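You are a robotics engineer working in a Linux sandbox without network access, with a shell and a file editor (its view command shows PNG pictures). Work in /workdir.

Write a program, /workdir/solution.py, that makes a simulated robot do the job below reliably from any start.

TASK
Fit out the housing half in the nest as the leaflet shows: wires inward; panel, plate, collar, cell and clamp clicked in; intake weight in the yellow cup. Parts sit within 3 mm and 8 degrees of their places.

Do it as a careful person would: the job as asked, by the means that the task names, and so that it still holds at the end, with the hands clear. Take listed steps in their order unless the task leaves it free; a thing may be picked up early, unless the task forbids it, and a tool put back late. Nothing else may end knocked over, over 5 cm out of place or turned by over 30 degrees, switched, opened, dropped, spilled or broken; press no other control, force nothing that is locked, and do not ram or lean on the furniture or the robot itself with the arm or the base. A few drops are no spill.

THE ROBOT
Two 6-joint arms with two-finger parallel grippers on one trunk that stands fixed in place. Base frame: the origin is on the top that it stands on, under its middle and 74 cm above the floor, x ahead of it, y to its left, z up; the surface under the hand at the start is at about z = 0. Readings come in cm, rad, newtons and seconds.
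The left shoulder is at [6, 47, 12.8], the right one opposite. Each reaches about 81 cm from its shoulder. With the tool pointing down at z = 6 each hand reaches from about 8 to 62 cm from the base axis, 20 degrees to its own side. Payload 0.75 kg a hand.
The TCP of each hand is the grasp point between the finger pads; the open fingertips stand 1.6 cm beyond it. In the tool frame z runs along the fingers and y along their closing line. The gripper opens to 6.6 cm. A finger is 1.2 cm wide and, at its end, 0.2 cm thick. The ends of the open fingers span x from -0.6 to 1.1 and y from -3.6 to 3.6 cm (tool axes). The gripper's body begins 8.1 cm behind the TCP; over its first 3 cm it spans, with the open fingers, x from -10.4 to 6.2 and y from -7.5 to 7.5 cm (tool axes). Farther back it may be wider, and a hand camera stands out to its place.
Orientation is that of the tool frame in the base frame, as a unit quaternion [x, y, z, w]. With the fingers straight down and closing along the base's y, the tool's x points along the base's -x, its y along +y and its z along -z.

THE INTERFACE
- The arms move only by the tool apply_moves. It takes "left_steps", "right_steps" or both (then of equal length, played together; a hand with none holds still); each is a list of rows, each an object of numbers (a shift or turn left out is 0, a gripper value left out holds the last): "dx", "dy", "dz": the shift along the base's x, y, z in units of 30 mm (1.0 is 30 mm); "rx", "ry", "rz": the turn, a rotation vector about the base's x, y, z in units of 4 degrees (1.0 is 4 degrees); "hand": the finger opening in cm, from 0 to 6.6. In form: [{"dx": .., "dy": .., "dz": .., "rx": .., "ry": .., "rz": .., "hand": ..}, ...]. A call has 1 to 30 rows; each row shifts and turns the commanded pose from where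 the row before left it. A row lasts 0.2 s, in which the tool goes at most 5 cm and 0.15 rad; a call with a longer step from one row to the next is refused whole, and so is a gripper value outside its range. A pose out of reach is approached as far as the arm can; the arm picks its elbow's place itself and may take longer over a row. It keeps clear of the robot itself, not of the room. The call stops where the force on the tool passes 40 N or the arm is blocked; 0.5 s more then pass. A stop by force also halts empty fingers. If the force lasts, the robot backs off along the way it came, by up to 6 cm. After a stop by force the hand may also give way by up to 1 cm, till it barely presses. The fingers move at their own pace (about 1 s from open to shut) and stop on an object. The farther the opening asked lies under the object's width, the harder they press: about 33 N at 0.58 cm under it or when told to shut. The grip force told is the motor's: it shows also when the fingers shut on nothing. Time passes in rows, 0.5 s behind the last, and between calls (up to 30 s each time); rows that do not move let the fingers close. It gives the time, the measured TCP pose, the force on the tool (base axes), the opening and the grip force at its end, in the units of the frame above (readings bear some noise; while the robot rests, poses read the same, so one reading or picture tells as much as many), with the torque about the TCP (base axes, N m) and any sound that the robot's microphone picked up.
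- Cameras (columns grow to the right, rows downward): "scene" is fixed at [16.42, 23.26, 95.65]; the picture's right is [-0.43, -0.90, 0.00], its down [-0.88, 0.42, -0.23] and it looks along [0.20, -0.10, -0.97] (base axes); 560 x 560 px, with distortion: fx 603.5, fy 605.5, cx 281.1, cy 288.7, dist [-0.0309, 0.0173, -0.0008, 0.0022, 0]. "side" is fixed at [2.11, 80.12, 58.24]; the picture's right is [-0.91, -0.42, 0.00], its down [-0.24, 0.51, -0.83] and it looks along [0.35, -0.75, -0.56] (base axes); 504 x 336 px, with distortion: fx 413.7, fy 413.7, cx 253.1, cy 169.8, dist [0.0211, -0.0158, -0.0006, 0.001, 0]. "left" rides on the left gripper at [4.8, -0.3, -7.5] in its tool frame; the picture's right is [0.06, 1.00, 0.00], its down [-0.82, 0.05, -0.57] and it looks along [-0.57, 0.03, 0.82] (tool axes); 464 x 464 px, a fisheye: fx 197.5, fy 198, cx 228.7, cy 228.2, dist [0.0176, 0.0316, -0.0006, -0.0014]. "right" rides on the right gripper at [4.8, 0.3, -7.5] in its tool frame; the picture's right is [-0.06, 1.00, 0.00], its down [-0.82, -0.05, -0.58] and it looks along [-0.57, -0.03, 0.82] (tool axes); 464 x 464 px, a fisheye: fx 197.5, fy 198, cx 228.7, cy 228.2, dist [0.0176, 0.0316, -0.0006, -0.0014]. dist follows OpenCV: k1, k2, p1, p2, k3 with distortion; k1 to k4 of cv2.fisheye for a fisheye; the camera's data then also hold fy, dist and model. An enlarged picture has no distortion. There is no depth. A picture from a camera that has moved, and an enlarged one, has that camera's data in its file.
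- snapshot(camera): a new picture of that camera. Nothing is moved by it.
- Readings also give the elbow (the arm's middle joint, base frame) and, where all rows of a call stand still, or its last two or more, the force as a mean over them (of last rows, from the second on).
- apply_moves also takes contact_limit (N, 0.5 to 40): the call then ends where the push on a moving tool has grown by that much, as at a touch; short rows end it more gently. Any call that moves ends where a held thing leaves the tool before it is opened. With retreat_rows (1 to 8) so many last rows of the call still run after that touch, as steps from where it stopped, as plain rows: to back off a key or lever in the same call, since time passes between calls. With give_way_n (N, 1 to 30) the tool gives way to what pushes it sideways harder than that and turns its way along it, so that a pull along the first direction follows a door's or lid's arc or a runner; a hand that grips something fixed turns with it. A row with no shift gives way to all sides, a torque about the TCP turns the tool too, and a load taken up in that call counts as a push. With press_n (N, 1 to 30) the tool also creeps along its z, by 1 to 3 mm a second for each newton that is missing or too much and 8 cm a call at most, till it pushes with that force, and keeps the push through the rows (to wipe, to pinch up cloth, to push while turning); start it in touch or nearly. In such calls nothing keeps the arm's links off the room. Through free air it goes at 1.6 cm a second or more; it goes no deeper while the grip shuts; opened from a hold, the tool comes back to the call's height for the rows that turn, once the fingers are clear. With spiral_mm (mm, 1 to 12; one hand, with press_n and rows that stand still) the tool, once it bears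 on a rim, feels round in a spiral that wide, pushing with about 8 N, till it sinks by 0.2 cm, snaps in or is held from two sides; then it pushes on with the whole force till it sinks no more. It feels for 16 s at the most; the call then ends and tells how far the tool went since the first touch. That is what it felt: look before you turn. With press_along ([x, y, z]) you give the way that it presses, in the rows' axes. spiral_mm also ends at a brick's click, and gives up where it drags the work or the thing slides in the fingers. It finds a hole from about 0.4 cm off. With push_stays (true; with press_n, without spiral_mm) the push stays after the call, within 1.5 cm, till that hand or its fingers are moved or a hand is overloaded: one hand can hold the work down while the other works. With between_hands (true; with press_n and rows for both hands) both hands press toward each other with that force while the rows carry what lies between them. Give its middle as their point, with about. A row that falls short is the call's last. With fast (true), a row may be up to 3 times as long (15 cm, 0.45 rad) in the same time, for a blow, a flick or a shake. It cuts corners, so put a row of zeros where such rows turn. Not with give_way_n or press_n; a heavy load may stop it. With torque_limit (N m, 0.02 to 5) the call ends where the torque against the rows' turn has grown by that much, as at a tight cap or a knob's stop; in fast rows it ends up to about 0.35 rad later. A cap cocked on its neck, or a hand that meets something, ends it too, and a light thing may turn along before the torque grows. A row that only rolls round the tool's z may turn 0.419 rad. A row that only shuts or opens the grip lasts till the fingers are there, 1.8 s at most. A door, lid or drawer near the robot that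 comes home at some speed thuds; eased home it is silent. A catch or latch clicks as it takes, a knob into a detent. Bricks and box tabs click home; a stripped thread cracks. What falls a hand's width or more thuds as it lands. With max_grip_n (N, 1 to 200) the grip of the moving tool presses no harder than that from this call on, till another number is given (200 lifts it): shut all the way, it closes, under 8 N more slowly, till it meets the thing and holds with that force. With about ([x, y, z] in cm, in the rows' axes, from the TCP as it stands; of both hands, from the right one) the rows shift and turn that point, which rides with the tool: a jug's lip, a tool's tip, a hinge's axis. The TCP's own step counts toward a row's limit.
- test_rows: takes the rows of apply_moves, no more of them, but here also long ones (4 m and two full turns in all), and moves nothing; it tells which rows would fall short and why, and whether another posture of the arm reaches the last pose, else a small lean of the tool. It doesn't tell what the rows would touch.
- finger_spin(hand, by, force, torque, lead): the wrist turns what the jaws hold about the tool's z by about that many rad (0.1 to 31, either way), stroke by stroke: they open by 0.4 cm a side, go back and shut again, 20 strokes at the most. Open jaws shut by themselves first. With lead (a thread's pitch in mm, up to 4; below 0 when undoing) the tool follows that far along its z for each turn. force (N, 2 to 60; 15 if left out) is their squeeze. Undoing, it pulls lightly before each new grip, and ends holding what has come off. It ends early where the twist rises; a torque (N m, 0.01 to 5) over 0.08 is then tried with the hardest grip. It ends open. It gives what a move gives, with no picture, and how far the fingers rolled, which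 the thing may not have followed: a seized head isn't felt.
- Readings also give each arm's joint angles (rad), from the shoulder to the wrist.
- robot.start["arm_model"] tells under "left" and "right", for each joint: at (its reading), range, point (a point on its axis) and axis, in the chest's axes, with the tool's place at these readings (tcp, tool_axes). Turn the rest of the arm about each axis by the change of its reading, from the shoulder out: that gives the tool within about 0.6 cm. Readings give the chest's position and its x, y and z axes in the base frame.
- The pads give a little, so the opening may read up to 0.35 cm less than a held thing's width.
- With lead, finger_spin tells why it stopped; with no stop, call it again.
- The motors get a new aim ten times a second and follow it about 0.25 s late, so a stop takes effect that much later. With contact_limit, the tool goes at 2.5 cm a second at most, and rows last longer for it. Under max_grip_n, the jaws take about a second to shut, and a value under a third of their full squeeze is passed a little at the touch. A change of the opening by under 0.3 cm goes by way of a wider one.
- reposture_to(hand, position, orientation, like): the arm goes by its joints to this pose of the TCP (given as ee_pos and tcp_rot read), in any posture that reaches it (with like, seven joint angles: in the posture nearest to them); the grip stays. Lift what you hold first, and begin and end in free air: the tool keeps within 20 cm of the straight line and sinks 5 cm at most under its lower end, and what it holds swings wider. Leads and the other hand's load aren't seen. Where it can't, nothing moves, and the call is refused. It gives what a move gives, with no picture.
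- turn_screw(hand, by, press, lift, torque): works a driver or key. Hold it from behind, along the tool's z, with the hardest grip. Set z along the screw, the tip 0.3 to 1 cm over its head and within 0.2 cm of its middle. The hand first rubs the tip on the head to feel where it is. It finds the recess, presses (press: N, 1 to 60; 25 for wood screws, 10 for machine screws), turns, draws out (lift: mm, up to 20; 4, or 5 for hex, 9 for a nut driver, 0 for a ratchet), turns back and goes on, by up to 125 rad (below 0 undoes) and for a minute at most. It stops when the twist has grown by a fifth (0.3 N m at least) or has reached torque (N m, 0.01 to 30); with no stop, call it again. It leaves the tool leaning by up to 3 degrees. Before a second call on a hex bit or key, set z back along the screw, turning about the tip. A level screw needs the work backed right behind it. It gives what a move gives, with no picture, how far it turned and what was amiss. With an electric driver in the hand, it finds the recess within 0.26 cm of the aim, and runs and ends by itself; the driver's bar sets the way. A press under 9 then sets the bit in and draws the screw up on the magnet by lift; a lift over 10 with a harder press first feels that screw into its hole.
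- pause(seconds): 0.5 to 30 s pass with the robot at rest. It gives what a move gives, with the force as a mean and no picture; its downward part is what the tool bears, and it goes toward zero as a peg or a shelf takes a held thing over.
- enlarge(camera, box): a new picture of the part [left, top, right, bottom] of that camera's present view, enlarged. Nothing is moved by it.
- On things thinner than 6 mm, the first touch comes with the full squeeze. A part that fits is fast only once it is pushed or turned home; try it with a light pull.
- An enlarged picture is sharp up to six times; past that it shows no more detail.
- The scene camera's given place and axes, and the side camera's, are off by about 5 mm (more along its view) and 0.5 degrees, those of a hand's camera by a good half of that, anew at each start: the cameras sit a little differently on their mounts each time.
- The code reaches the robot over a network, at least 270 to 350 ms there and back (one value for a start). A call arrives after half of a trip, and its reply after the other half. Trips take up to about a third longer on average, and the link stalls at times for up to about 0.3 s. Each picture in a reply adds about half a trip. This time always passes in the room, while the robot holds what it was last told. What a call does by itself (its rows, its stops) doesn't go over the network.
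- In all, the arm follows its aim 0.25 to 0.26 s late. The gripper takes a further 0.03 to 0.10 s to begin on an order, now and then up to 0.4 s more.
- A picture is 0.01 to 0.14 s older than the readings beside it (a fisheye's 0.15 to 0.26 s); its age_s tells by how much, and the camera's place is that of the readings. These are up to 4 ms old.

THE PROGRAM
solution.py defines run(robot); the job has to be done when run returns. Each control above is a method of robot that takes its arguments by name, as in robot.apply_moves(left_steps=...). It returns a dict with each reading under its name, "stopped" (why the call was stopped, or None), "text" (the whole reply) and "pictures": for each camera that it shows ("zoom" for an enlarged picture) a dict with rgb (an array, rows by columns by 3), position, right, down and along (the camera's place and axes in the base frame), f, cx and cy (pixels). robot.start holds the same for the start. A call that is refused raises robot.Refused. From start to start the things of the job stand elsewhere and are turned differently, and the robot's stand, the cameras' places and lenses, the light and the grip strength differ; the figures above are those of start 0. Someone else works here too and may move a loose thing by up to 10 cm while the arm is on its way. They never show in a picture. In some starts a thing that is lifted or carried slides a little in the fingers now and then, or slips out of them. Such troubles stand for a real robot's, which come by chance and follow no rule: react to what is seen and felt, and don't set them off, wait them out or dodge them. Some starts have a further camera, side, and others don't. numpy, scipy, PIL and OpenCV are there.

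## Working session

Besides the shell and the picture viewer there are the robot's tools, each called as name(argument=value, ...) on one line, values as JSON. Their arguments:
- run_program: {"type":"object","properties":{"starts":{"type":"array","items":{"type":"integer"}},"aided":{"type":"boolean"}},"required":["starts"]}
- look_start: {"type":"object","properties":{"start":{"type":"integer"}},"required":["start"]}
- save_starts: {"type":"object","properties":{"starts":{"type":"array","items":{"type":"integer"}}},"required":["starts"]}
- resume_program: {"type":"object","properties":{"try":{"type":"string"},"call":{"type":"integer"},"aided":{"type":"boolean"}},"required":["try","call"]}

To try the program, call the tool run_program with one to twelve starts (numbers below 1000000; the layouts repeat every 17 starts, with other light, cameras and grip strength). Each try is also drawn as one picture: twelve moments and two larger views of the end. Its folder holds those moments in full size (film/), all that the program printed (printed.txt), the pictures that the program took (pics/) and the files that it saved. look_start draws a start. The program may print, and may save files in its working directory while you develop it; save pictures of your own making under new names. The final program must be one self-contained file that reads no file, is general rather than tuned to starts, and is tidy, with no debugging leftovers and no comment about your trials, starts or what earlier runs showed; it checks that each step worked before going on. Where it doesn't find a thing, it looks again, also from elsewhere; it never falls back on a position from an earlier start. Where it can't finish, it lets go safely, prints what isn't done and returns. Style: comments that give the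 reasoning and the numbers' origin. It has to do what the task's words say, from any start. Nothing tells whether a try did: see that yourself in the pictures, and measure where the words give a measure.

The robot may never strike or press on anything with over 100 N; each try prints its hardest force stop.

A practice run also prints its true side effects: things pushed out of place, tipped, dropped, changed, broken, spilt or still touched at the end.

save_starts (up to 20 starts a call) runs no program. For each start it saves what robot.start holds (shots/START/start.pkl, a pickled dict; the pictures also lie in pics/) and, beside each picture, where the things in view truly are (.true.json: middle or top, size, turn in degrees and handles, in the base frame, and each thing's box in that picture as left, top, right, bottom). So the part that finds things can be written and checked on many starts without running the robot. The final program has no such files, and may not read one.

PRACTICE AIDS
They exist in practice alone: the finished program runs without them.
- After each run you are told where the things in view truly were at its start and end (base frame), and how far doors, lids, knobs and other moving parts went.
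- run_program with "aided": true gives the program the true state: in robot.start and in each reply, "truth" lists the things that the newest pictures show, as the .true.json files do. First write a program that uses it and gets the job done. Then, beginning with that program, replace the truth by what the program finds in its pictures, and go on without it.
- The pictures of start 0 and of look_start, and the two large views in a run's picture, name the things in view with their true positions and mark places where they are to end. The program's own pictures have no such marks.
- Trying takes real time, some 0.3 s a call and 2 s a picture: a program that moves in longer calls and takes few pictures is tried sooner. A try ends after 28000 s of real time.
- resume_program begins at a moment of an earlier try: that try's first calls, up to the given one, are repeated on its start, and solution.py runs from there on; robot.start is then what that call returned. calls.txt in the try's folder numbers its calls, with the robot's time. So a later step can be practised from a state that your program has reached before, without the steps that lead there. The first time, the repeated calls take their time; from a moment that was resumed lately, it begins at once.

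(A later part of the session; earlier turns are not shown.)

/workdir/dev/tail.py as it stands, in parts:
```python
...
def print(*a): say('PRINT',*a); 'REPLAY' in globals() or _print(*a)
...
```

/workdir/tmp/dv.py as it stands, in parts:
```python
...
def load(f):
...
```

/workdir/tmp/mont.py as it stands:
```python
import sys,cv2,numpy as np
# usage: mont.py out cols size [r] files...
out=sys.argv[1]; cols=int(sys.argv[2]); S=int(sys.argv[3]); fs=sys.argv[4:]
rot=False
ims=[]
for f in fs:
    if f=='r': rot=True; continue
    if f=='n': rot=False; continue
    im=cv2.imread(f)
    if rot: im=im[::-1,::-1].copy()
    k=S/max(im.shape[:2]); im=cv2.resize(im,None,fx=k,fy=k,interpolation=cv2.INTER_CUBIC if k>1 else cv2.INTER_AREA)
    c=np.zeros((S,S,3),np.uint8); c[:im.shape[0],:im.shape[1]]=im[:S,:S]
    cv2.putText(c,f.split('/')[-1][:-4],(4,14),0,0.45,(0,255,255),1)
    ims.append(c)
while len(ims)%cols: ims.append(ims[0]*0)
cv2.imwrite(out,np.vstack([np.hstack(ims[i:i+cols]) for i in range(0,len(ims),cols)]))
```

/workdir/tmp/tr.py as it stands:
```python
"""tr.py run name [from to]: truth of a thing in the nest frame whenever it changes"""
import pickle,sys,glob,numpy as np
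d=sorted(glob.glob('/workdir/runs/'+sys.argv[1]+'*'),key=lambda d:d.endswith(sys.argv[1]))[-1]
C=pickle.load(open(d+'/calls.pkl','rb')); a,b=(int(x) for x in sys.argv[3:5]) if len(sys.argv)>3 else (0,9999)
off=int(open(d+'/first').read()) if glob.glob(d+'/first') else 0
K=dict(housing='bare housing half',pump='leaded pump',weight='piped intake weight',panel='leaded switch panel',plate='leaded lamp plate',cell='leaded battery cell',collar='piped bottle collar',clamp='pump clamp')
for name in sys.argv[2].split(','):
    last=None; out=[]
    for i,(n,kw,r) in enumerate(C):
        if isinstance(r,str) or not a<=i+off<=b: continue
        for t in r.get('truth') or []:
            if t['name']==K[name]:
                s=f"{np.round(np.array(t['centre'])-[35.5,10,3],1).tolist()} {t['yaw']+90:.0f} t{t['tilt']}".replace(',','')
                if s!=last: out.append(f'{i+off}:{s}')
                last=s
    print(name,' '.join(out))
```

```bash
cd /workdir && ./S 033 && ./PL 033_start4 panel 330 362 && ./PL 033_start10 panel 420 466
```

```text
== 033_start1 205 607.4 s en
164 DROP panel from [9.9 9.3 4.3] to [10.7 9.9 0.8] -8 t5
202 Done.
housing [-6.0 0.1 -1.0] 0 t0;cell [-10.0 8.3 -0.4] 1 t3;pump [-0.1 -0.2 0.0] 0 t0;collar [-2.5 -5.7 0.0] 0 t1;clamp [-0.1 1.4 0.4] 0 t0;weight [-5.9 -13.6 -1.3] 182 t0;panel [-0.1 9.5 0.0] 1 t0;plate [11.3 -9.5 0.0] 3 t5;
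== 033_start10 466 1822.0 s e
132 plan weight [-5.56 -14.3 -1.27 0. 0. 2.24]
132 plan left 0.62 tip [0. 2.9 -0.4] slant 5 5 goal [-6. -14. -1. 0. 0. 0.]
151 plan weight [-5.78 -14.18 -1.27 0. 0. -1.5]
151 plan left 0.62 tip [0. 2.9 -0.3] slant 5 5 goal [-6. -14. -1. 0. 0. 0.]
184 DROP panel from [7.3 9.4 6.8] to [4.8 14.8 -2.6] -11 t90
215 plan panel [4.79 14.76 -2.45 87.61 6.67 -31.9]
215 plan left 5.64 tip [0. -0.1 -0.1] slant 7 5 goal [8. 14. -3. 90. 0. 0.]
270 plan panel [7.62 14.3 -2.62 97.73 2.52 -0.84]
270 plan left 5.64 tip [0. -0.1 0.3] slant 4 5 goal [8. 14. -3. 90. 0. 0.]
315 plan panel [7.53 14.42 -2.68 89.33 1.6 -1.21]
315 plan left 5.64 tip [0. 0.4 -0.6] slant 39 50 goal [11. 9. -0. 0. 0. 0.]
348 plan panel [12.12 6.62 -1.67 85.13 -0.14 -3.08]
348 plan left 5.64 tip [0. 0.4 -0.6] slant 40 45 goal [11. 9. -0. 0. 0. 0.]
373 seat_panel the panel will not lie so that it can be taken
384 plan panel [11.76 7.91 -0.98 -64.02 -1.75 4.53]
384 plan left 5.64 tip [0. -0. -0.5] slant 29 35 goal [11. 9. -0. 0. 0. 0.]
458 press 9 False off [0.05 0.05 0.22] F [0.1 1.6 2.3]
460 TEXT None heard: pop
463 Done.
housing [-6.0 -0.1 -1.0] 0 t0;cell [-10.0 8.1 -0.5] 1 t0;pump [0.0 -0.2 0.0] 0 t0;collar [-2.4 -5.9 0.0] 2 t2;clamp [0.0 1.2 0.4] 0 t0;weight [-5.8 -13.8 -1.3] 181 t0;panel [-0.1 9.3 0.2] 0 t3;plate [11.3 -9.2 0.0] 0 t13;
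== 033_start11 207 645.7 s en
166 DROP panel from [6.2 9.4 7.3] to [7. 13.1 -1.3] 15 t6
204 Done.
housing [-6.0 0.0 -1.0] 0 t0;cell [-10.0 8.2 -0.4] 1 t1;pump [0.0 -0.2 0.0] 0 t0;collar [-2.4 -5.7 0.0] 0 t1;clamp [0.0 1.4 0.4] 1 t0;weight [-6.0 -13.6 -1.3] 180 t0;panel [-0.1 9.4 0.0] 1 t0;plate [11.3 -9.5 0.0] 3 t5;
== 033_start3 274 924.0 s en
129 plan weight [-5.7 -14.27 -1.27 0. 0. 1.87]
129 plan left 0.62 tip [0. 2.9 -0.4] slant 5 5 goal [-6. -14. -1. 0. 0. 0.]
164 DROP panel from [9.8 9.4 4.5] to [11.1 8.4 -0.1] 0 t49
177 plan panel [11.16 8.38 0.02 47.57 1.36 0.05]
177 plan left 5.64 tip [0. -0.4 -0.2] slant 23 25 goal [11. 9. -0. 0. 0. 0.]
210 plan panel [11.39 10.1 0.34 -31.47 -0.45 -4.83]
210 plan left 5.64 tip [0. 0.4 -0.3] slant 16 15 goal [11. 9. -0. 0. 0. 0.]
271 Done.
housing [-6.0 0.1 -1.0] 0 t0;cell [-10.0 8.3 -0.5] 1 t0;pump [0.0 -0.1 0.0] 0 t0;collar [-2.5 -5.7 0.0] 2 t2;clamp [-0.1 1.4 0.4] 1 t0;weight [-6.0 -13.7 -1.3] 180 t0;panel [-0.1 9.4 0.0] 1 t0;plate [11.3 -9.5 0.0] 3 t5;
== 033_start4 362 1280.2 s e
 55 press 9 False off [-0.03 0.08 0.1] F [1.7 -1.1 -0.7]
112 plan clamp [-22.42 7.17 -2.1 -0.07 -0. -24.17]
112 plan left 3.6 tip [0. 0.3 0.2] slant 0 0 goal [-7. 21. -2. 0. 0. -30.]
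166 plan weight [-5.59 -14.22 -1.27 0. 0. 2.17]
166 plan left 0.62 tip [0. 3. -0.3] slant 10 10 goal [-6. -14. -1. 0. 0. 0.]
198 DROP panel from [10.8 9.3 3.7] to [11.5 8.4 -0.1] -1 t50
211 plan panel [11.51 8.37 -0.01 49.44 -1.66 -4.01]
211 plan left 5.64 tip [0. -0.4 -0.2] slant 24 25 goal [11. 9. -0. 0. 0. 0.]
248 plan panel [11.07 10.79 -0.67 -89.48 -1.27 -1.68]
248 plan left 5.64 tip [0. 0.5 -0.1] slant 44 45 goal [11. 9. -0. 0. 0. 0.]
282 plan panel [11.47 9.73 -0.6 -89.24 -0.41 13.21]
282 plan left 5.64 tip [-0. 0. -0.5] slant 49 40 goal [11. 9. -0. 0. 0. 0.]
306 TEXT None left hand out of reach, approached as far as the arm can: row 2 (row 2: joint 5 at its end (1 is at the shoulder); s
356 TEXT None heard: pop
359 Done.
housing [-6.0 0.0 -1.0] 0 t0;cell [-9.9 8.3 -0.5] 0 t0;pump [0.0 -0.2 0.0] 0 t0;collar [-2.4 -5.8 0.0] 1 t2;clamp [0.0 1.4 0.4] 1 t0;weight [-5.9 -13.6 -1.3] 181 t0;panel [0.0 9.4 0.3] 0 t5;plate [11.3 -9.2 0.0] 0 t13;
== 033_start6 288 1042.9 s e
151 DROP panel from [2.4 9.2 9.1] to [4.5 13.9 -2.] 180 t104
182 plan panel [4.52 14.03 -1.8 -94.33 -12.61 -19.13]
182 plan left 5.64 tip [0. 0.1 0.3] slant 13 5 goal [8. 14. -3. -90. 0. 0.]
215 plan panel [7.54 14.62 -2.53 -88.45 0.89 2.65]
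215 plan left 5.64 tip [0. -0.3 -0.8] slant 48 40 goal [11. 9. -0. 0. 0. 0.]
242 TEXT None left hand out of reach, approached as far as the arm can: row 4 (row 4: joint 5 at its end (1 is at the shoulder); s
285 Done.
housing [-5.9 0.1 -1.0] -1 t0;cell [-9.6 8.4 -0.5] -1 t6;pump [0.1 -0.3 -0.1] -2 t0;collar [-2.5 -5.8 0.0] 0 t2;clamp [0.1 1.2 0.3] -1 t0;weight [-5.9 -13.6 -1.3] 182 t1;panel [0.3 9.3 0.0] -1 t0;plate [10.9 -8.3 -0.1] 0 t60;
== 033_start8 411 1568.1 s e
137 plan weight [-5.67 -14.23 -1.27 0. 0. 1.93]
137 plan left 0.62 tip [0. 2.8 -0.4] slant 10 10 goal [-6. -14. -1. 0. 0. 0.]
173 DROP panel from [5.5 9.3 7.6] to [6.3 13.1 -1.9] 180 t107
186 plan panel [6.39 13.04 -2.01 76.35 -11.24 -28.89]
186 plan left 5.64 tip [0. 0.5 -0.5] slant 38 40 goal [11. 9. -0. 0. 0. 0.]
195 seat_panel the fingers missed the panel
209 plan panel [7.48 13.98 -2.67 -82.13 2.68 -9.05]
209 plan left 5.64 tip [0. -0.5 -0.5] slant 42 40 goal [11. 9. -0. 0. 0. 0.]
233 TEXT None left hand out of reach, approached as far as the arm can: row 2 (row 2: joint 5 at its end (1 is at the shoulder); s
243 plan panel [11.4 9.59 0.6 -31.27 -4.05 -1.33]
243 plan left 5.64 tip [0. 0.4 -0.3] slant 17 15 goal [11. 9. -0. 0. 0. 0.]
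275 plan panel [11.07 10.71 -0.38 -72. -1.94 6.93]
275 plan left 5.64 tip [0. -0. -0.5] slant 37 35 goal [11. 9. -0. 0. 0. 0.]
297 TEXT None left hand out of reach, approached as far as the arm can: row 4 (row 4: joint 5 at its end (1 is at the shoulder); s
323 seat_panel stopped in row 17 (left hand): the held thing left the tool; the commanded pose is now the measured one
337 plan panel [0.17 10.87 -0.62 -88.47 0.84 -6.06]
337 plan left 5.64 tip [0. 0.6 0.4] slant 43 45 goal [11. 9. -0. 0. 0. 0.]
349 seat_panel stopped in row 9 (left hand): the held thing left the tool; the commanded pose is now the measured one
353 TEXT None left hand out of reach, approached as far as the arm can: row 2 (row 2: joint 5 at its end (1 is at the shoulder); s
363 plan panel [9.58 12.89 -1.87 75.25 -4.05 -10.25]
363 plan left 5.64 tip [0. 0.3 -0.8] slant 35 40 goal [11. 9. -0. 0. 0. 0.]
395 plan panel [11.42 8.26 -0.71 -84.93 -0.76 19.02]
395 plan left 5.64 tip [0. 0.5 -0.1] slant 45 40 goal [11. 9. -0. 0. 0. 0.]
404 seat_panel the fingers missed the panel
406 TEXT None left hand out of reach, approached as far as the arm can: row 1 (row 1: the arm can't take that pose from this postu
406 seat_panel a pose is out of reach
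408 Not done: panel
housing [-5.8 0.1 -1.0] -2 t0;cell [-9.6 8.5 -0.4] -2 t9;pump [0.1 -0.2 0.0] -2 t0;collar [-2.5 -5.8 0.0] 0 t1;clamp [0.1 1.3 0.4] -2 t0;weight [-6.0 -13.6 -1.3] 180 t0;panel [11.3 6.4 -1.6] 207 t90;plate [11.3 -9.5 0.0] 2 t5;
== 033_start9 291 963.1 s en
 83 seat_collar stopped in row 1 (left hand): the held thing left the tool; the commanded pose is now the measured one
152 press 9 False off [-0.05 0.05 0.01] F [5.3 9.2 0.4]
192 press 9 False off [-0.02 -0.16 0.04] F [6.3 -8.5 -0.6]
199 plan weight [-5.76 -14.25 -1.27 0. 0. 1.66]
199 plan left 0.62 tip [0. 2.8 -0.4] slant 10 10 goal [-6. -14. -1. 0. 0. 0.]
233 DROP panel from [9.8 9.4 4.3] to [8.9 12.5 -1.3] -1 t5
288 Done.
housing [-5.9 0.0 -1.0] 1 t0;cell [-10.0 8.1 -0.5] 1 t2;pump [0.0 -0.2 0.0] 0 t0;collar [-2.3 -5.8 0.0] 1 t1;clamp [0.0 1.4 0.4] 1 t0;weight [-5.9 -13.7 -1.3] 179 t0;panel [-0.1 9.4 0.0] 1 t0;plate [11.3 -9.5 0.0] 3 t5;
330 fingers left 3.5 -> 3.5 tip [-7.5 1.3 -1.0 0.2 -0.3 -3.]
336 panel 0.91/168 [11.1 9.3 0.0 -0.7 -0.7 2.5] n0.48
339 panel 0.98/199 [11.0 9.3 -0.0 -0.1 -1.1 2.5] n0.51
341 fingers left 0 -> 0.5 tip [11.3 9.3 1.1 0.2 26.0 -177.2]
346 panel 0.94/66 [-2.4 11.5 3.5 -0.9 -0.2 0.3] n0.73
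350 panel 0.96/70 [-0.0 9.4 2.0 0.2 -0.1 0.0] n0.77
353 panel 0.95/69 [-0.1 9.5 0.9 0.2 0.1 0.2] n0.78
355 press 9 True off [-0.0 -0. 0.1] F [-0.4 1.5 0.3]
356 fingers left 1.3 -> 1.4 tip [0.2 9.4 1.3 0.2 25.0 -179.5]
359 Done.
panel 330:[11.1 9.4 0.0] 3 t0 341:[11.1 9.4 0.0] 2 t1 342:[10.8 9.4 2.4] 2 t1 343:[-2.5 11.5 3.6] 0 t1 345:[-2.4 11.5 3.6] 0 t1 347:[0.0 9.3 1.9] 0 t1 351:[-0.1 9.5 0.9] 0 t1 354:[-0.1 9.5 0.6] 0 t1 355:[-0.1 9.5 0.1] 1 t0 356:[0.1 9.5 0.4] 2 t10 357:[0.0 9.4 0.3] 0 t5
425 fingers left 0 -> 1.4 tip [-7.4 1.6 -1.1 -0.0 -0.3 -4.8]
432 fingers left 3.5 -> 3.5 tip [-7.6 1.2 -1.0 -0.1 -0.1 -3.0]
438 panel 0.93/189 [11.5 9.3 -0.0 -2.3 -3.4 0.0] n0.46
441 panel 0.98/202 [11.5 9.4 -0.0 -1.5 -3.5 0.0] n0.58
443 fingers left 0 -> 0.4 tip [11.8 9.4 1.2 1.3 28.2 -179.3]
448 panel 0.68/47 [-2.1 11.3 3.8 0.0 -0.4 0.1] n0.78
452 panel 0.68/45 [0.0 9.5 1.9 0.4 0.0 0.3] n0.76
455 panel 0.69/47 [0.1 9.6 1.0 0.3 0.1 0.4] n0.83
458 press 9 False off [0.0 0.0 0.2] F [0.1 1.6 2.3]
459 press 14 True off [-0.0 0.0 0.0] F [-0.8 2.4 0.4]
460 fingers left 1.3 -> 1.3 tip [0.3 9.4 1.4 0.1 25.0 -179.6]
463 Done.
panel 420:[11.6 9.4 0.0] 0 t5 443:[11.6 9.4 0.0] 0 t6 444:[11.5 9.6 2.5] 0 t5 445:[-2.4 11.2 3.7] 0 t2 449:[-0.2 9.3 1.9] 1 t1 453:[-0.1 9.5 1.0] 1 t1 456:[-0.1 9.3 0.7] 1 t2 457:[-0.1 9.4 0.5] 0 t1 458:[0.0 9.4 0.2] 1 t2 459:[-0.1 9.4 0.1] 1 t1 460:[-0.1 9.3 0.2] 0 t3
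```

```bash
cd /workdir && grep -h "heard" runs/0[23]*/log.txt | sed 's/.*heard: //' | sort | uniq -c; grep -l "pop" runs/*/log.txt; ls runs/033_start4/pics | tail -12; grep -n "" runs/033_start4/calls.txt | tail -12 | cut -c1-150; cat tmp/cp.py
```

```text
      3 pop
    147 snap
      1 thud
runs/029_start5/log.txt
runs/033_start10/log.txt
runs/033_start4/log.txt
397_zoom.json
397_zoom.png
399_left.json
399_left.png
400_zoom.json
400_zoom.png
408_scene.json
408_scene.png
409_zoom.json
409_zoom.png
410_zoom.json
410_zoom.png
351:351 1257.4 s apply_moves
352:352 1257.8 s snapshot
353:353 1259.3 s enlarge
354:354 1265.5 s apply_moves
355:355 1269.1 s apply_moves
356:356 1270.6 s apply_moves
357:357 1272.5 s apply_moves
358:358 1274.0 s apply_moves
359:359 1278.7 s apply_moves
360:360 1279.1 s snapshot
361:361 1279.6 s enlarge
362:362 1280.2 s enlarge
"""cp.py cols size run:call[,call..] ... : montage of the pictures of these calls"""
import sys,glob,pickle,subprocess
fs=[]
for a in sys.argv[3:]:
    run,calls=a.split(':'); d=sorted(glob.glob('/workdir/runs/'+run+'*'),key=len)[0]
    C=pickle.load(open(d+'/calls.pkl','rb')); off=int(open(d+'/first').read()) if glob.glob(d+'/first') else 0
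    files=sorted((f for f in glob.glob(d+'/pics/*.png') if '/000_' not in f),key=lambda f:int(f.split('/')[-1].split('_')[0]))
    pc=[i+off for i,c in enumerate(C) if i and not isinstance(c[2],str) and c[2]['pictures']]; w=dict(zip(pc,files[-len(pc):]))
    for c in calls.split(','):
        c=int(c); k=pc[c] if c<0 else max(x for x in pc if x<=c); fs.append(w[k])
subprocess.run(['python3','/workdir/tmp/mont.py','/workdir/tmp/m.png',sys.argv[1],sys.argv[2],'r']+fs)
```

```bash
cd /workdir && grep -n -B6 -A6 "pop" runs/029_start5/log.txt | cut -c1-170 | head -30; python3 tmp/cp.py 3 520 033_start4:353,362 033_start10:455,466 033_start1:205 033_start8:411
```

```text
187-228 settle 1 [ 0.16  0.08 -0.04]
188-229 fit 104 v1 housing 0.98/297 [-0.02  0.01  0.09 -0.13 -0.14 -2.02] | nest 0.84/81 [-0.01 -0.01 -0.01  0.05  0.12  0.04]
189-230 settle 1 [-0.02 -0.01  0.06]
190-231 fingers left 0 -> 1.42 tip [-7.48  1.49 -1.03 -0.31 -0.29 -4.88]
191-234 fit 105 v1 housing 0.92/275 [-0.06  0.04  0.28  0.11  0.03 -0.11] | nest 1.00/48 [ 0.01  0.05  0.02 -0.05 -0.08 -0.05]
192-236 settle 2 [-0.04  0.06  0.05]
193:238 TEXT None heard: pop
194-238 fingers left 3.5 -> 3.51 tip [-7.53  1.36 -1.1   0.08 -0.1  -2.75]
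195-240 fit 106 v1 housing 0.96/269 [ 0.02  0.07  0.1   0.18 -0.15 -0.03] | nest 0.85/90 [-0.01 -0.02 -0.03 -0.12  0.09  0.03]
```

View /workdir/tmp/m.png

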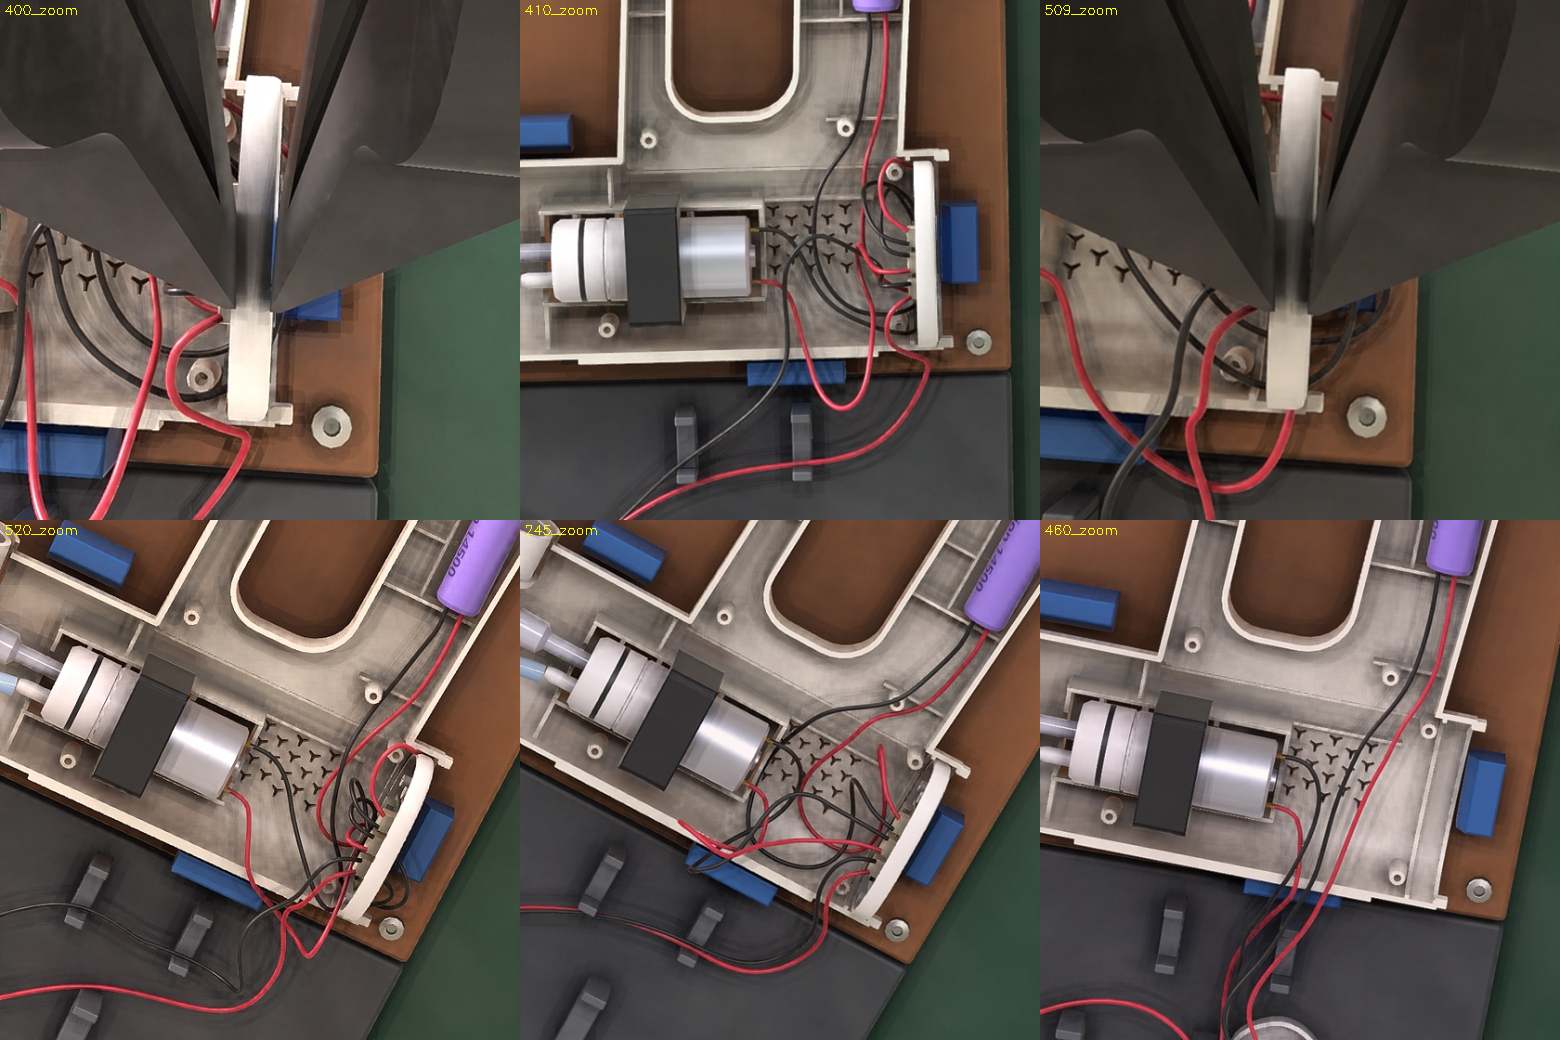

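```bash
cd /workdir && grep -E "STEP|PRINT|press|TEXT" runs/029_start5/log.txt | cut -c1-130 | tail -40; python3 tmp/tr.py 029_start5 housing,cell,collar,clamp,pump 200 260 | cut -c1-700
```

```text
  0 STEP 0 begin
 19 STEP 1 seat_housing
 28 TEXT stopped in row 1 (left hand): the held thing left the tool; the commanded pose is now the measured one stopped in row 1 (
 28 PRINT seat_housing stopped in row 1 (left hand): the held thing left the tool; the commanded pose is now the measured one
 52 STEP 2 seat_cell
 68 press 9 False off [0.08 0.02 0.22] F [-0.7  1.3  4.9]
 69 press 14 False off [0.06 0.02 0.11] F [ 1.4 -1.8  0.5]
 69 PRINT seat_cell the cell did not click in
 81 press 9 False off [ 0.06  0.02 -0.01] F [ 2.4 -2.  -0.7]
 82 TEXT None heard: snap
 82 press 14 True off [ 0.04 -0.05 -0.08] F [-0.8  1.  -4.9]
 84 STEP 3 keep_housing
 85 STEP 4 seat_collar
122 TEXT None heard: snap
122 press 9 True off [-0.08 -0.14  0.03] F [-0.4 -0.9 -0.7]
126 STEP 5 seat_pump
138 STEP 6 keep_housing
139 STEP 7 seat_clamp
163 press 9 False off [-0.05 -0.05 -0.01] F [-0.8 -0.6  0.1]
164 TEXT None heard: snap
164 press 14 True off [ 0.    0.01 -0.01] F [ 0.6 -0.3 -1.4]
166 STEP 8 keep_housing
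167 STEP 9 seat_weight
170 STEP 10 seat_panel
192 TEXT None heard: snap
192 press 9 True off [0.02 0.11 0.12] F [ 1.9 -2.4 -1. ]
194 STEP 11 keep_housing
195 STEP 12 seat_plate
217 TEXT None heard: snap
217 press 9 True off [-0.    0.06  0.09] F [ 1.7 -3.1  1.2]
219 STEP 13 true_housing
220 PRINT true_housing the housing is not where it should be
238 TEXT None heard: pop
housing 200:[-6.1 0.1 -1.0] -1 t0 216:[-6.1 0.2 -1.0] -1 t0 217:[-6.0 0.2 -0.8] -2 t1 218:[-6.0 0.2 -1.0] -2 t0 232:[-6.1 0.3 -1.0] -2 t0 233:[-6.0 0.1 -0.7] 0 t0 235:[-6.0 0.1 -0.9] 0 t0 236:[-6.0 0.1 -0.7] 0 t0 237:[-6.0 0.1 -1.0] 0 t0
cell 200:[-9.8 8.5 -0.4] -1 t3 216:[-9.9 8.5 -0.4] -1 t3 217:[-9.6 8.5 -0.1] -1 t5 218:[-9.7 8.5 -0.4] -1 t3 232:[-9.8 8.6 -0.3] -1 t3 233:[-10.0 8.3 -0.1] 1 t3 235:[-10.0 8.3 -0.2] 0 t3 236:[-10.0 8.3 -0.1] 1 t3 237:[-9.9 8.3 -0.4] 1 t3
collar 200:[-2.7 -5.7 0.0] 0 t0 217:[-2.6 -5.7 0.1] -1 t1 218:[-2.7 -5.7 0.0] 0 t0 232:[-2.8 -5.7 0.0] -1 t0 233:[-2.5 -5.7 0.2] 1 t0 235:[-2.5 -5.7 0.1] 1 t0 236:[-2.5 -5.7 0.3] 1 t0 237:[-2.4 -5.7 0.0] 1 t0
clamp 200:[-0.1 1.3 0.3] -1 t0 209:[-0.1 1.3 0.4] -1 t0 216:[-0.1 1.4 0.4] -1 t0 217:[0.0 1.3 0.4] -2 t1 218:[0.0 1.3 0.4] -2 t0 231:[0.0 1.3 0.4] -1 t0 232:[-0.1 1.4 0.4] -2 t0 233:[-0.1 1.4 0.6] 0 t0 235:[-0.1 1.4 0.5] 0 t0 236:[-0.1 1.4 0.7] 0 t0 237:[0.0 1.4 0.4] 0 t0
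pump 200:[-0.2 -0.2 -0.1] -2 t0 207:[-0.2 -0.2 0.0] -2 t0 216:[-0.2 -0.1 0.0] -2 t0 217:[0.0 -0.2 0.0] -2 t1 218:[-0.1 -0.2 0.0] -2 t0 232:[-0.2 -0.2 0.0] -2 t0 233:[-0.1 -0.1 0.2] 0 t0 235:[-0.1 -0.1 0.1] 0 t0 236:[-0.1 -0.1 0.3] 0 t0 237:[0.0 -0.1 0.0] 0 t0
```

```bash
cd /workdir && cat src/c_models.py
```

```text
# ---------------------------------------------------------------- the things
# All sizes are in cm, measured in close-up pictures. The nest's frame has its origin on the axis of
# the seated housing's barrel, at the height of its rim; y runs along the barrel toward the panel's
# slot and x away from the handle. Each part's own frame is turned like the nest's once it is seated.
TABLE, BOARD = -3, -2


def box(x0, x1, y0, y1, z0, z1):
    return np.array([[x, y, z] for x in (x0, x1) for y in (y0, y1) for z in (z0, z1)], float)


def rectangle(x0, x1, y0, y1):
    return [(x0, y0), (x1, y0), (x1, y1), (x0, y1)]


def rings(axis, *levels, middle=(0, 0, 0), count=24):
    """Circles round an axis, one for each (place on the axis, radius)."""
    angle = np.arange(count) * 2 * np.pi / count
    circles = [np.column_stack([np.full(count, at), r * np.cos(angle), r * np.sin(angle)]) for at, r in levels]
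    return np.roll(np.vstack(circles), axis, 1) + middle


def oval(y, wide, high, angles=np.arange(48) * 7.5):
    """The barrel's cross-section, a superellipse of power 2.5."""
    c, s = np.cos(np.radians(angles)), np.sin(np.radians(angles))
    r = (np.abs(c) ** 2.5 + np.abs(s) ** 2.5) ** -.4
    return np.column_stack([wide * r * c, np.full(len(r), y), high * r * s])


def rounded(corners, radii):
    """A polygon with its corners rounded."""
    corners, path = np.array(corners, float), []
    for i, (corner, radius) in enumerate(zip(corners, radii)):
        a, b = unit(corners[i - 1] - corner), unit(corners[(i + 1) % len(corners)] - corner)
        half = np.arccos(a @ b) / 2
        centre = corner + unit(a + b) * radius / np.sin(half)
        first, last = (corner + way * radius / np.tan(half) - centre for way in (a, b))
        path += [centre + radius * unit((1 - t) * first + t * last) for t in np.linspace(0, 1, 8 if radius else 1)]
    return path


def wall(path, top=0., thick=.19):
    """Both edges of a thin wall's top."""
    line = np.column_stack([path, np.full(len(path), top)])
    legs = unit(np.diff(line, axis=0))
    aside = np.cross(unit(np.vstack([legs[:1], legs[1:] + legs[:-1], legs[-1:]])), [0, 0, thick / 2])
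    return [Line(line + aside, 'white'), Line((line - aside)[::-1], 'white')]


def cradle_boxes():
    """The cradles on the tray: saddles with a horn at each end for the round parts, slots for the ovals."""
    boxes = [box(9.6, 12.8, y - .15, y + .15, BOARD, -1) for y in (-10.05, -8.95, 8.9, 10)]
    for x0, x1, y, top in ((9.6, 12.8, 3.6, -.3), (9.6, 12.8, -.6, -.3), (5.2, 7.2, 5.5, -.6), (5.2, 7.2, 2, -.6)):
        boxes += [box(*xs, y - .28, y + .28, BOARD, z) for xs, z in (((x0, x1), -1.25), ((x0, x0 + .3), top), ((x1 - .3, x1), top))]
    return boxes + [box(8, 9.2, *ys, BOARD, z) for ys, z in (((-7.4, -4.2), -1.25), ((-7.4, -7.1), -.6), ((-4.5, -4.2), -.6))]


def nest_model():
    # The blue stops are chamfered toward the housing: each has a foot and a narrower top.
    stops = [((3.2, 4.2, 4, 7), (.3, 0, 0, 0)), ((3.2, 4.2, -8, -5), (.3, 0, 0, 0)),
             ((-1.18, 1.18, 10.1, 11.16), (0, 0, .3, 0)), ((-1.18, 1.18, -11.16, -10.11), (0, 0, 0, -.3)),
             ((-4.18, -3.19, -3.58, -1.24), (0, -.3, 0, 0)), ((-16.08, -15.06, 4, 8), (0, -.3, 0, 0))]
    model = [Body(np.vstack([box(*foot, BOARD, -1.07), box(*np.add(foot, chamfer), -1, -.54)]), 'blue')
             for foot, chamfer in stops]
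    model += [Body(box(*pad, BOARD, -1.48), 'blue') for pad in ((-5.96, -4.61, 6.44, 8.75), (-14.65, -13.71, 2.62, 8.77))]
    model += [Body(box(*side, BOARD, -1.16), 'yellow', lambda p: p[:, 1] < -12.6)
              for side in ((-7.61, -7.24, -15.76, -12.4), (-4.73, -4.36, -15.76, -12.4), (-7.61, -4.36, -15.76, -15.39))]
    model += [Body(box(-7.55, -4.42, -15.7, -12.3, BOARD, -1.7), 'yellow', lambda p: p[:, 1] > 0)]
    model += [Body(rings(2, (BOARD, .36), (-1.72, .36), middle=(x, y, 0), count=12), 'white')
              for x in (-15.2, 3.31, 18.23) for y in (-15.81, 11.2)]
    model += [Body(piece) for piece in cradle_boxes()]
    tray = [Line([[x, y, BOARD] for x in xs], 'black') for xs, y in (((4.5, 19), -16.76), ((19, 4.5), 12.17))]
    return model + tray + [Line([[x, y, BOARD] for x, y in BOARD_RIM + BOARD_RIM[:1]], 'brown')]


def housing_model():
    model = [Line([[3.276, -1.2, 0], [3.276, 7.96, 0]], 'white')]
    for x, y0, y1 in ((3.01, -10, -1.4), (3.01, 8.16, 9.6), (-3.01, -10, -7.3), (-3.01, -4.3, .1)):
        model += wall([[x, y0], [x, y1]])
    for x in (-2.92, 2.92):                                                             # the rim's four ends
        model += [Line([[x + .17, 10.28, 0], [x - .17, 10.28, 0]], 'white'), Line([[x - .17, -10, 0], [x + .17, -10, 0]], 'white')]
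    model += wall(HANDLE) + wall(HANDLE_HOLE + HANDLE_HOLE[:1])
    for side in (-1, 1):
        model += wall([[side * 1.43, -2.17], [side * 1.43, 4.52]], -.29, .12)           # the pump's box
        model += wall([[-3.4, -5.72 + side * 1.31], [-1.85, -5.72 + side * 1.31]], 0, .1)  # the collar's seat
    model += wall([[-12.68, 6.1], [-12.68, 9.1]], -.4, .1) + wall([[-7.1, 5.9], [-7.1, 8.8]], -.4, .1)
    model += wall([[-12.6, 7.14], [-7.2, 7.14]], -.625, .1)                             # the cell's pocket
    for y in (-9.929, -9.124, 9.024, 9.9):                                              # the ribs of both slots
        arc = oval(y, 2.8, 1.52, np.arange(202, 340, 7.5))
        model += [Line(arc - [0, .06, 0], 'white'), Line((arc + [0, .06, 0])[::-1], 'white')]
    holes = ((2.396, 8.625), (-2.39, 8.625), (2.242, -.32), (2.288, -8.5), (-2.297, -8.5), (-3.79, 7.177),
             (-3.596, 1.187), (-14.08, 8.273), (-13.782, 2.178))
    model += [Body(rings(2, (-.2, .097), (-.19, .097), middle=(x, y, 0), count=10), 'dark') for x, y in holes]
    shell = (np.vstack([oval(y, 3.1, 2, np.arange(180, 361, 15)) for y in (-10, 9.9)]),
             box(-15, -3, 5.8, 9.5, -1.6, 0), box(-13, -3, .4, 2.2, -1.2, 0), box(-15, -13.3, 2, 6, -1.4, 0))
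    return model + [Body(corners, hollow=True) for corners in shell]


def clamp_model():
    """A U: its back, two legs, and two shoulders that round its inside. Shadow blurs the edge of its feet."""
    sections = [[(-1.8, 1.27), (-1.8, 1.45), (-1.65, 1.6), (1.65, 1.6), (1.8, 1.45), (1.8, 1.27)]]
    for side in (-1, 1):
        sections += [np.multiply(rectangle(1.55, 1.8, -.9, 1.45), [side, 1]), np.multiply([(1.6, -.1), (.5, 1.35), (1.6, 1.35)], [side, 1])]
    return [Body([(x, y, z) for x, z in section for y in (-.8, .8)], 'black', lambda p: p[:, 2] > -.85) for section in sections]


def finger_model(side):
    """A finger of the shut gripper in the tool's frame: its wedge, and the linkage behind it, which only hides."""
    wedge = ((1.6, (.1, 1.1), (.01, .16)), (-3, (-.61, 2.04), (.01, 2.09)))
    linkage = ((-3, (-1, 2.1), (.1, 2.2)), (-3.5, (-1, 2.1), (0, 3.1)), (-8, (-1, 2.2), (0, 3)))
    return [Body([[x, side * y, z] for z, xs, ys in levels for x in xs for y in ys], tint, lambda p: p[:, 2] > -.8)
            for levels, tint in ((wedge, 'dark'), (linkage, None))]


BOARD_RIM = [(4.24, -16.76), (4.24, 12.17), (-16.12, 12.17), (-16.12, -16.76)]
HANDLE = rounded([[-3.2, 8.82], [-14.894, 9.583], [-14.894, 1.06], [-3.2, .322]], [0, .41, 2.72, 0])
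HANDLE_HOLE = rounded([[-4.209, 1.799], [-4.209, 5.658], [-13.562, 6.064], [-13.562, 2.203]], [1.23, 1.45, 1.14, 2.08])
MODELS = dict(
    nest=nest_model(),
    housing=housing_model(),
    finger=finger_model(1),
    thumb=finger_model(-1),
    palm=[Body(box(-10.4, 2, -7.5, 7.5, -11, -7.4))],
    cell=[Body(rings(0, (-2.52, .62), (-2.42, .715), (2.42, .715), (2.52, .62)), 'purple')],
    # The motor's steel mirrors what is round it, so only the white head and its black seal have sure edges.
    # The start of the blue tube, off the axis, shows how the pump is rolled.
    pump=[Body(rings(1, (-1.83, 1), (-1.6, 1.23), (4.1, 1.23)), 'white', lambda p: p[:, 1] < 1),
          Ring(rings(1, (-1.03, 1.25)), 'dark', -1), Ring(rings(1, (-.86, 1.25)), 'dark', 1),
          Body(rings(1, (-5.3, .45), (-3.5, .57), (-1.9, .3), count=8)),
          Body(rings(1, (-3.4, .3), (-2.82, .3), middle=(.63, 0, .4), count=12), 'blue', lambda p: p[:, 1] > -3.35)],
    collar=[Body(rings(0, (-.85, 1.226), (.61, 1.226)), 'white'), Body(rings(0, (.61, 1.358), (.86, 1.358)), 'white')],
    clamp=clamp_model(),
    weight=[Body(rings(1, *[(.72 * np.sin(a), .72 * np.cos(a)) for a in np.linspace(-1.4, 1.4, 9)], count=16), 'white'),
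            Body(rings(1, (.5, .33), (1.45, .3), count=12), 'white', lambda p: p[:, 1] < 1.4)],
    panel=[Body(np.vstack([oval(y, 2.82, 1.71) for y in (-.285, .285)]), 'white')],
    plate=[Body(np.vstack([oval(y, 2.82, 1.71) for y in (-.233, .233)]), 'white')],
    # Only to keep clear of: the board with the tray, the leaflet that leans behind it, the other kit, and the trunk.
    room=[Body(box(*size)) for size in ((-16.12, 19.2, -16.76, 12.17, TABLE, BOARD), (19.5, 22, -50, 35, TABLE, 4),
                                        (22, 45, -50, 35, TABLE, 25), (-14, 19, -50, -20, TABLE, 4.5), (-45, -29, -17, -3, TABLE, 99))])
# The side of each oval, along its y, that has the wires.
OVALS = dict(panel=-1, plate=1)
# The tray is screwed on beside the nest; its cradles hold the wired parts like this.
CRADLES = dict(cell=shift(6.21, 3.79, -.51) @ turn('z', -90), pump=shift(11.2), collar=shift(8.76, -5.8),
               weight=shift(5.19, -14.125, -1.255), panel=shift(11.24, 9.455, -.03), plate=shift(11.2, -9.49))
# The places that the leaflet shows, in the housing's frame (the weight's is in the nest's).
PLACES = dict(housing=shift(), cell=shift(-9.9, 8.2, -.5), pump=shift(), collar=shift(-2.44, -5.76), clamp=shift(0, 1.3),
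              weight=shift(-6, -14.1, -1.27), panel=shift(0, 9.46), plate=shift(0, -9.52))
# Outlines from above, to spot things in a wide picture.
SHAPES = dict(nest=('brown', [(BOARD_RIM, 1)]),
              housing=('white', [(rectangle(-3.1, 3.1, -10, 9.9), 1), (HANDLE, 1), (HANDLE_HOLE, 0)]),
              clamp=('black', [(rectangle(-1.8, 1.8, -.8, .8), 1)]))


def attitudes(z, y, x):
    """All turns about z, then y, then x by the listed degrees."""
    return [turn('ZYX', (a, b, c)) for a in z for b in y for c in x]


# How a part may be turned after a fall of a few centimetres, from level at the heading that it had.
# Wires and tubes keep a part from swinging right round; a round part's roll does not show.
ATTITUDES = dict(cell=attitudes(range(-80, 91, 10), range(-30, 31, 10), [0]),
                 pump=attitudes(range(-140, 141, 10), [0], range(-30, 31, 10)),
                 collar=attitudes(range(-90, 91, 15), range(-90, 91, 15), [0]),
                 clamp=attitudes(range(-84, 91, 12), (-20, 0, 20), range(-110, 111, 22)),
                 weight=attitudes(range(-60, 61, 10), [0], range(-30, 31, 15)),
                 panel=attitudes(range(-72, 73, 12), (-20, 0, 20), range(-120, 121, 15)))
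ATTITUDES['plate'] = ATTITUDES['panel']


def relief(things):
    """How high these things stand over each 2 mm square of the table, out to 50 cm from the nest's origin."""
    heights, pieces = np.full((500, 500), TABLE, np.float32), []
    for name, pose in dict(things, room=np.eye(4)).items():
        for piece in MODELS[name]:
            corners = put(pose, piece.corners)
            # The housing's floor is at least 1.2 cm under its rim.
            pieces.append((corners[:, 2].max() - 1.2 * (isinstance(piece, Body) and piece.hollow), corners, piece))
    for top, corners, piece in sorted(pieces, key=lambda entry: entry[0]):
        outline = np.int32(16 * (corners[:, :2] / .2 + 250))
        if isinstance(piece, Body):
            cv2.fillConvexPoly(heights, cv2.convexHull(outline), top, shift=4)
        else:
            cv2.polylines(heights, [outline], False, top, shift=4)
    return heights


def heights_over(heights, points):
    """How high each of these points is over a relief."""
    columns, rows = np.clip(np.round(points[:, :2] / .2).astype(int) + 250, 0, 499).T
    return points[:, 2] - heights[rows, columns]


def corners_of(name, pose):
    return put(pose, np.vstack([piece.corners for piece in MODELS[name]]))
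```

```bash
cd /workdir && python3 tmp/tr.py 029_start5 panel,plate 210 260 | cut -c1-900; grep -h "pop" runs/033_start4/log.txt runs/033_start10/log.txt; python3 - <<'E'
import pickle
C=pickle.load(open('runs/033_start4/calls.pkl','rb'))
print(C[356][2]['text'][-600:]); print([k for k in C[356][2]])
print(C[355][2]['text'][-300:])
E
```

```text
panel 210:[0.1 9.4 0.0] -1 t0 217:[0.3 9.3 0.0] -1 t1 218:[0.2 9.3 0.0] -1 t0 231:[0.2 9.4 0.0] -1 t0 232:[0.1 9.4 0.0] -1 t0 233:[-0.1 9.5 0.3] 1 t0 235:[-0.1 9.5 0.1] 1 t0 236:[-0.1 9.5 0.3] 1 t0 237:[0.0 9.5 0.0] 1 t0 238:[-0.2 10.3 0.8] 3 t0
plate 210:[-0.4 -9.7 2.3] -1 t5 211:[-0.4 -9.7 2.2] -1 t5 213:[-0.3 -9.6 1.1] -2 t5 216:[-0.4 -9.6 0.6] -1 t5 217:[-0.3 -9.5 0.1] -1 t2 218:[-0.4 -9.5 0.0] -1 t0 231:[-0.3 -9.5 0.0] -1 t0 232:[-0.5 -9.5 0.0] -1 t0 233:[-0.1 -9.4 0.3] 1 t0 235:[-0.1 -9.4 0.1] 1 t0 236:[0.0 -9.4 0.3] 1 t0 237:[0.0 -9.4 0.0] 1 t0
356 TEXT None heard: pop
460 TEXT None heard: pop
gles: [0.92, 0.147, 0.0, 2.054, -0.52, 0.759, -1.792]
left_elbow: [12.31, 38.67, 41.27]
right_ee_pos: [22.51, -30.83, 31.09]
right_tcp_rot: [-0.019, 0.999, 0.028, 0.016]
right_ft_force: [0.3, 0.8, 1.1]
right_mean force: [-0.07, 0.11, 0.21]
right_moment: [0.02, 0.01, 0.02]
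right_finger_gap: 2.52
right_gripper_force: 0.0
right_joint angles: [0.757, -0.424, 0.0, 1.712, 0.021, 1.794, 0.724]
right_elbow: [1.06, -51.74, 42.39]
left joints allow a turn about the tool's z of: [1.222, -4.712]
chest position: [-0.01, 0.01, 12.81]
chest axes: [[1.0, 0.0, 0.0], [0.0, 1.0, 0.0], [0.0, 0.0, 1.0]]
heard: pop
['stopped', 'text', 't', 'left_ee_pos', 'left_tcp_rot', 'left_ft_force', 'left_mean force', 'left_moment', 'left_finger_gap', 'left_gripper_force', 'left_joint angles', 'left_elbow', 'right_ee_pos', 'right_tcp_rot', 'right_ft_force', 'right_mean force', 'right_moment', 'right_finger_gap', 'right_gripper_force', 'right_joint angles', 'right_elbow', "left joints allow a turn about the tool's z of", 'chest position', 'chest axes', 'heard', 'truth', 'pictures']
_gripper_force: 0.0
right_joint angles: [0.757, -0.424, 0.0, 1.712, 0.021, 1.794, 0.724]
right_elbow: [1.06, -51.74, 42.39]
left joints allow a turn about the tool's z of: [1.222, -4.712]
chest position: [-0.01, 0.01, 12.81]
chest axes: [[1.0, 0.0, 0.0], [0.0, 1.0, 0.0], [0.0, 0.0, 1.0]]
heard: snap
```

```bash
cd /workdir && python3 tmp/cp.py 4 390 033_start4:346,350,353,362 033_start10:448,452,455,466 033_start3:259,263,266,274
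```

```text
(no output)
```

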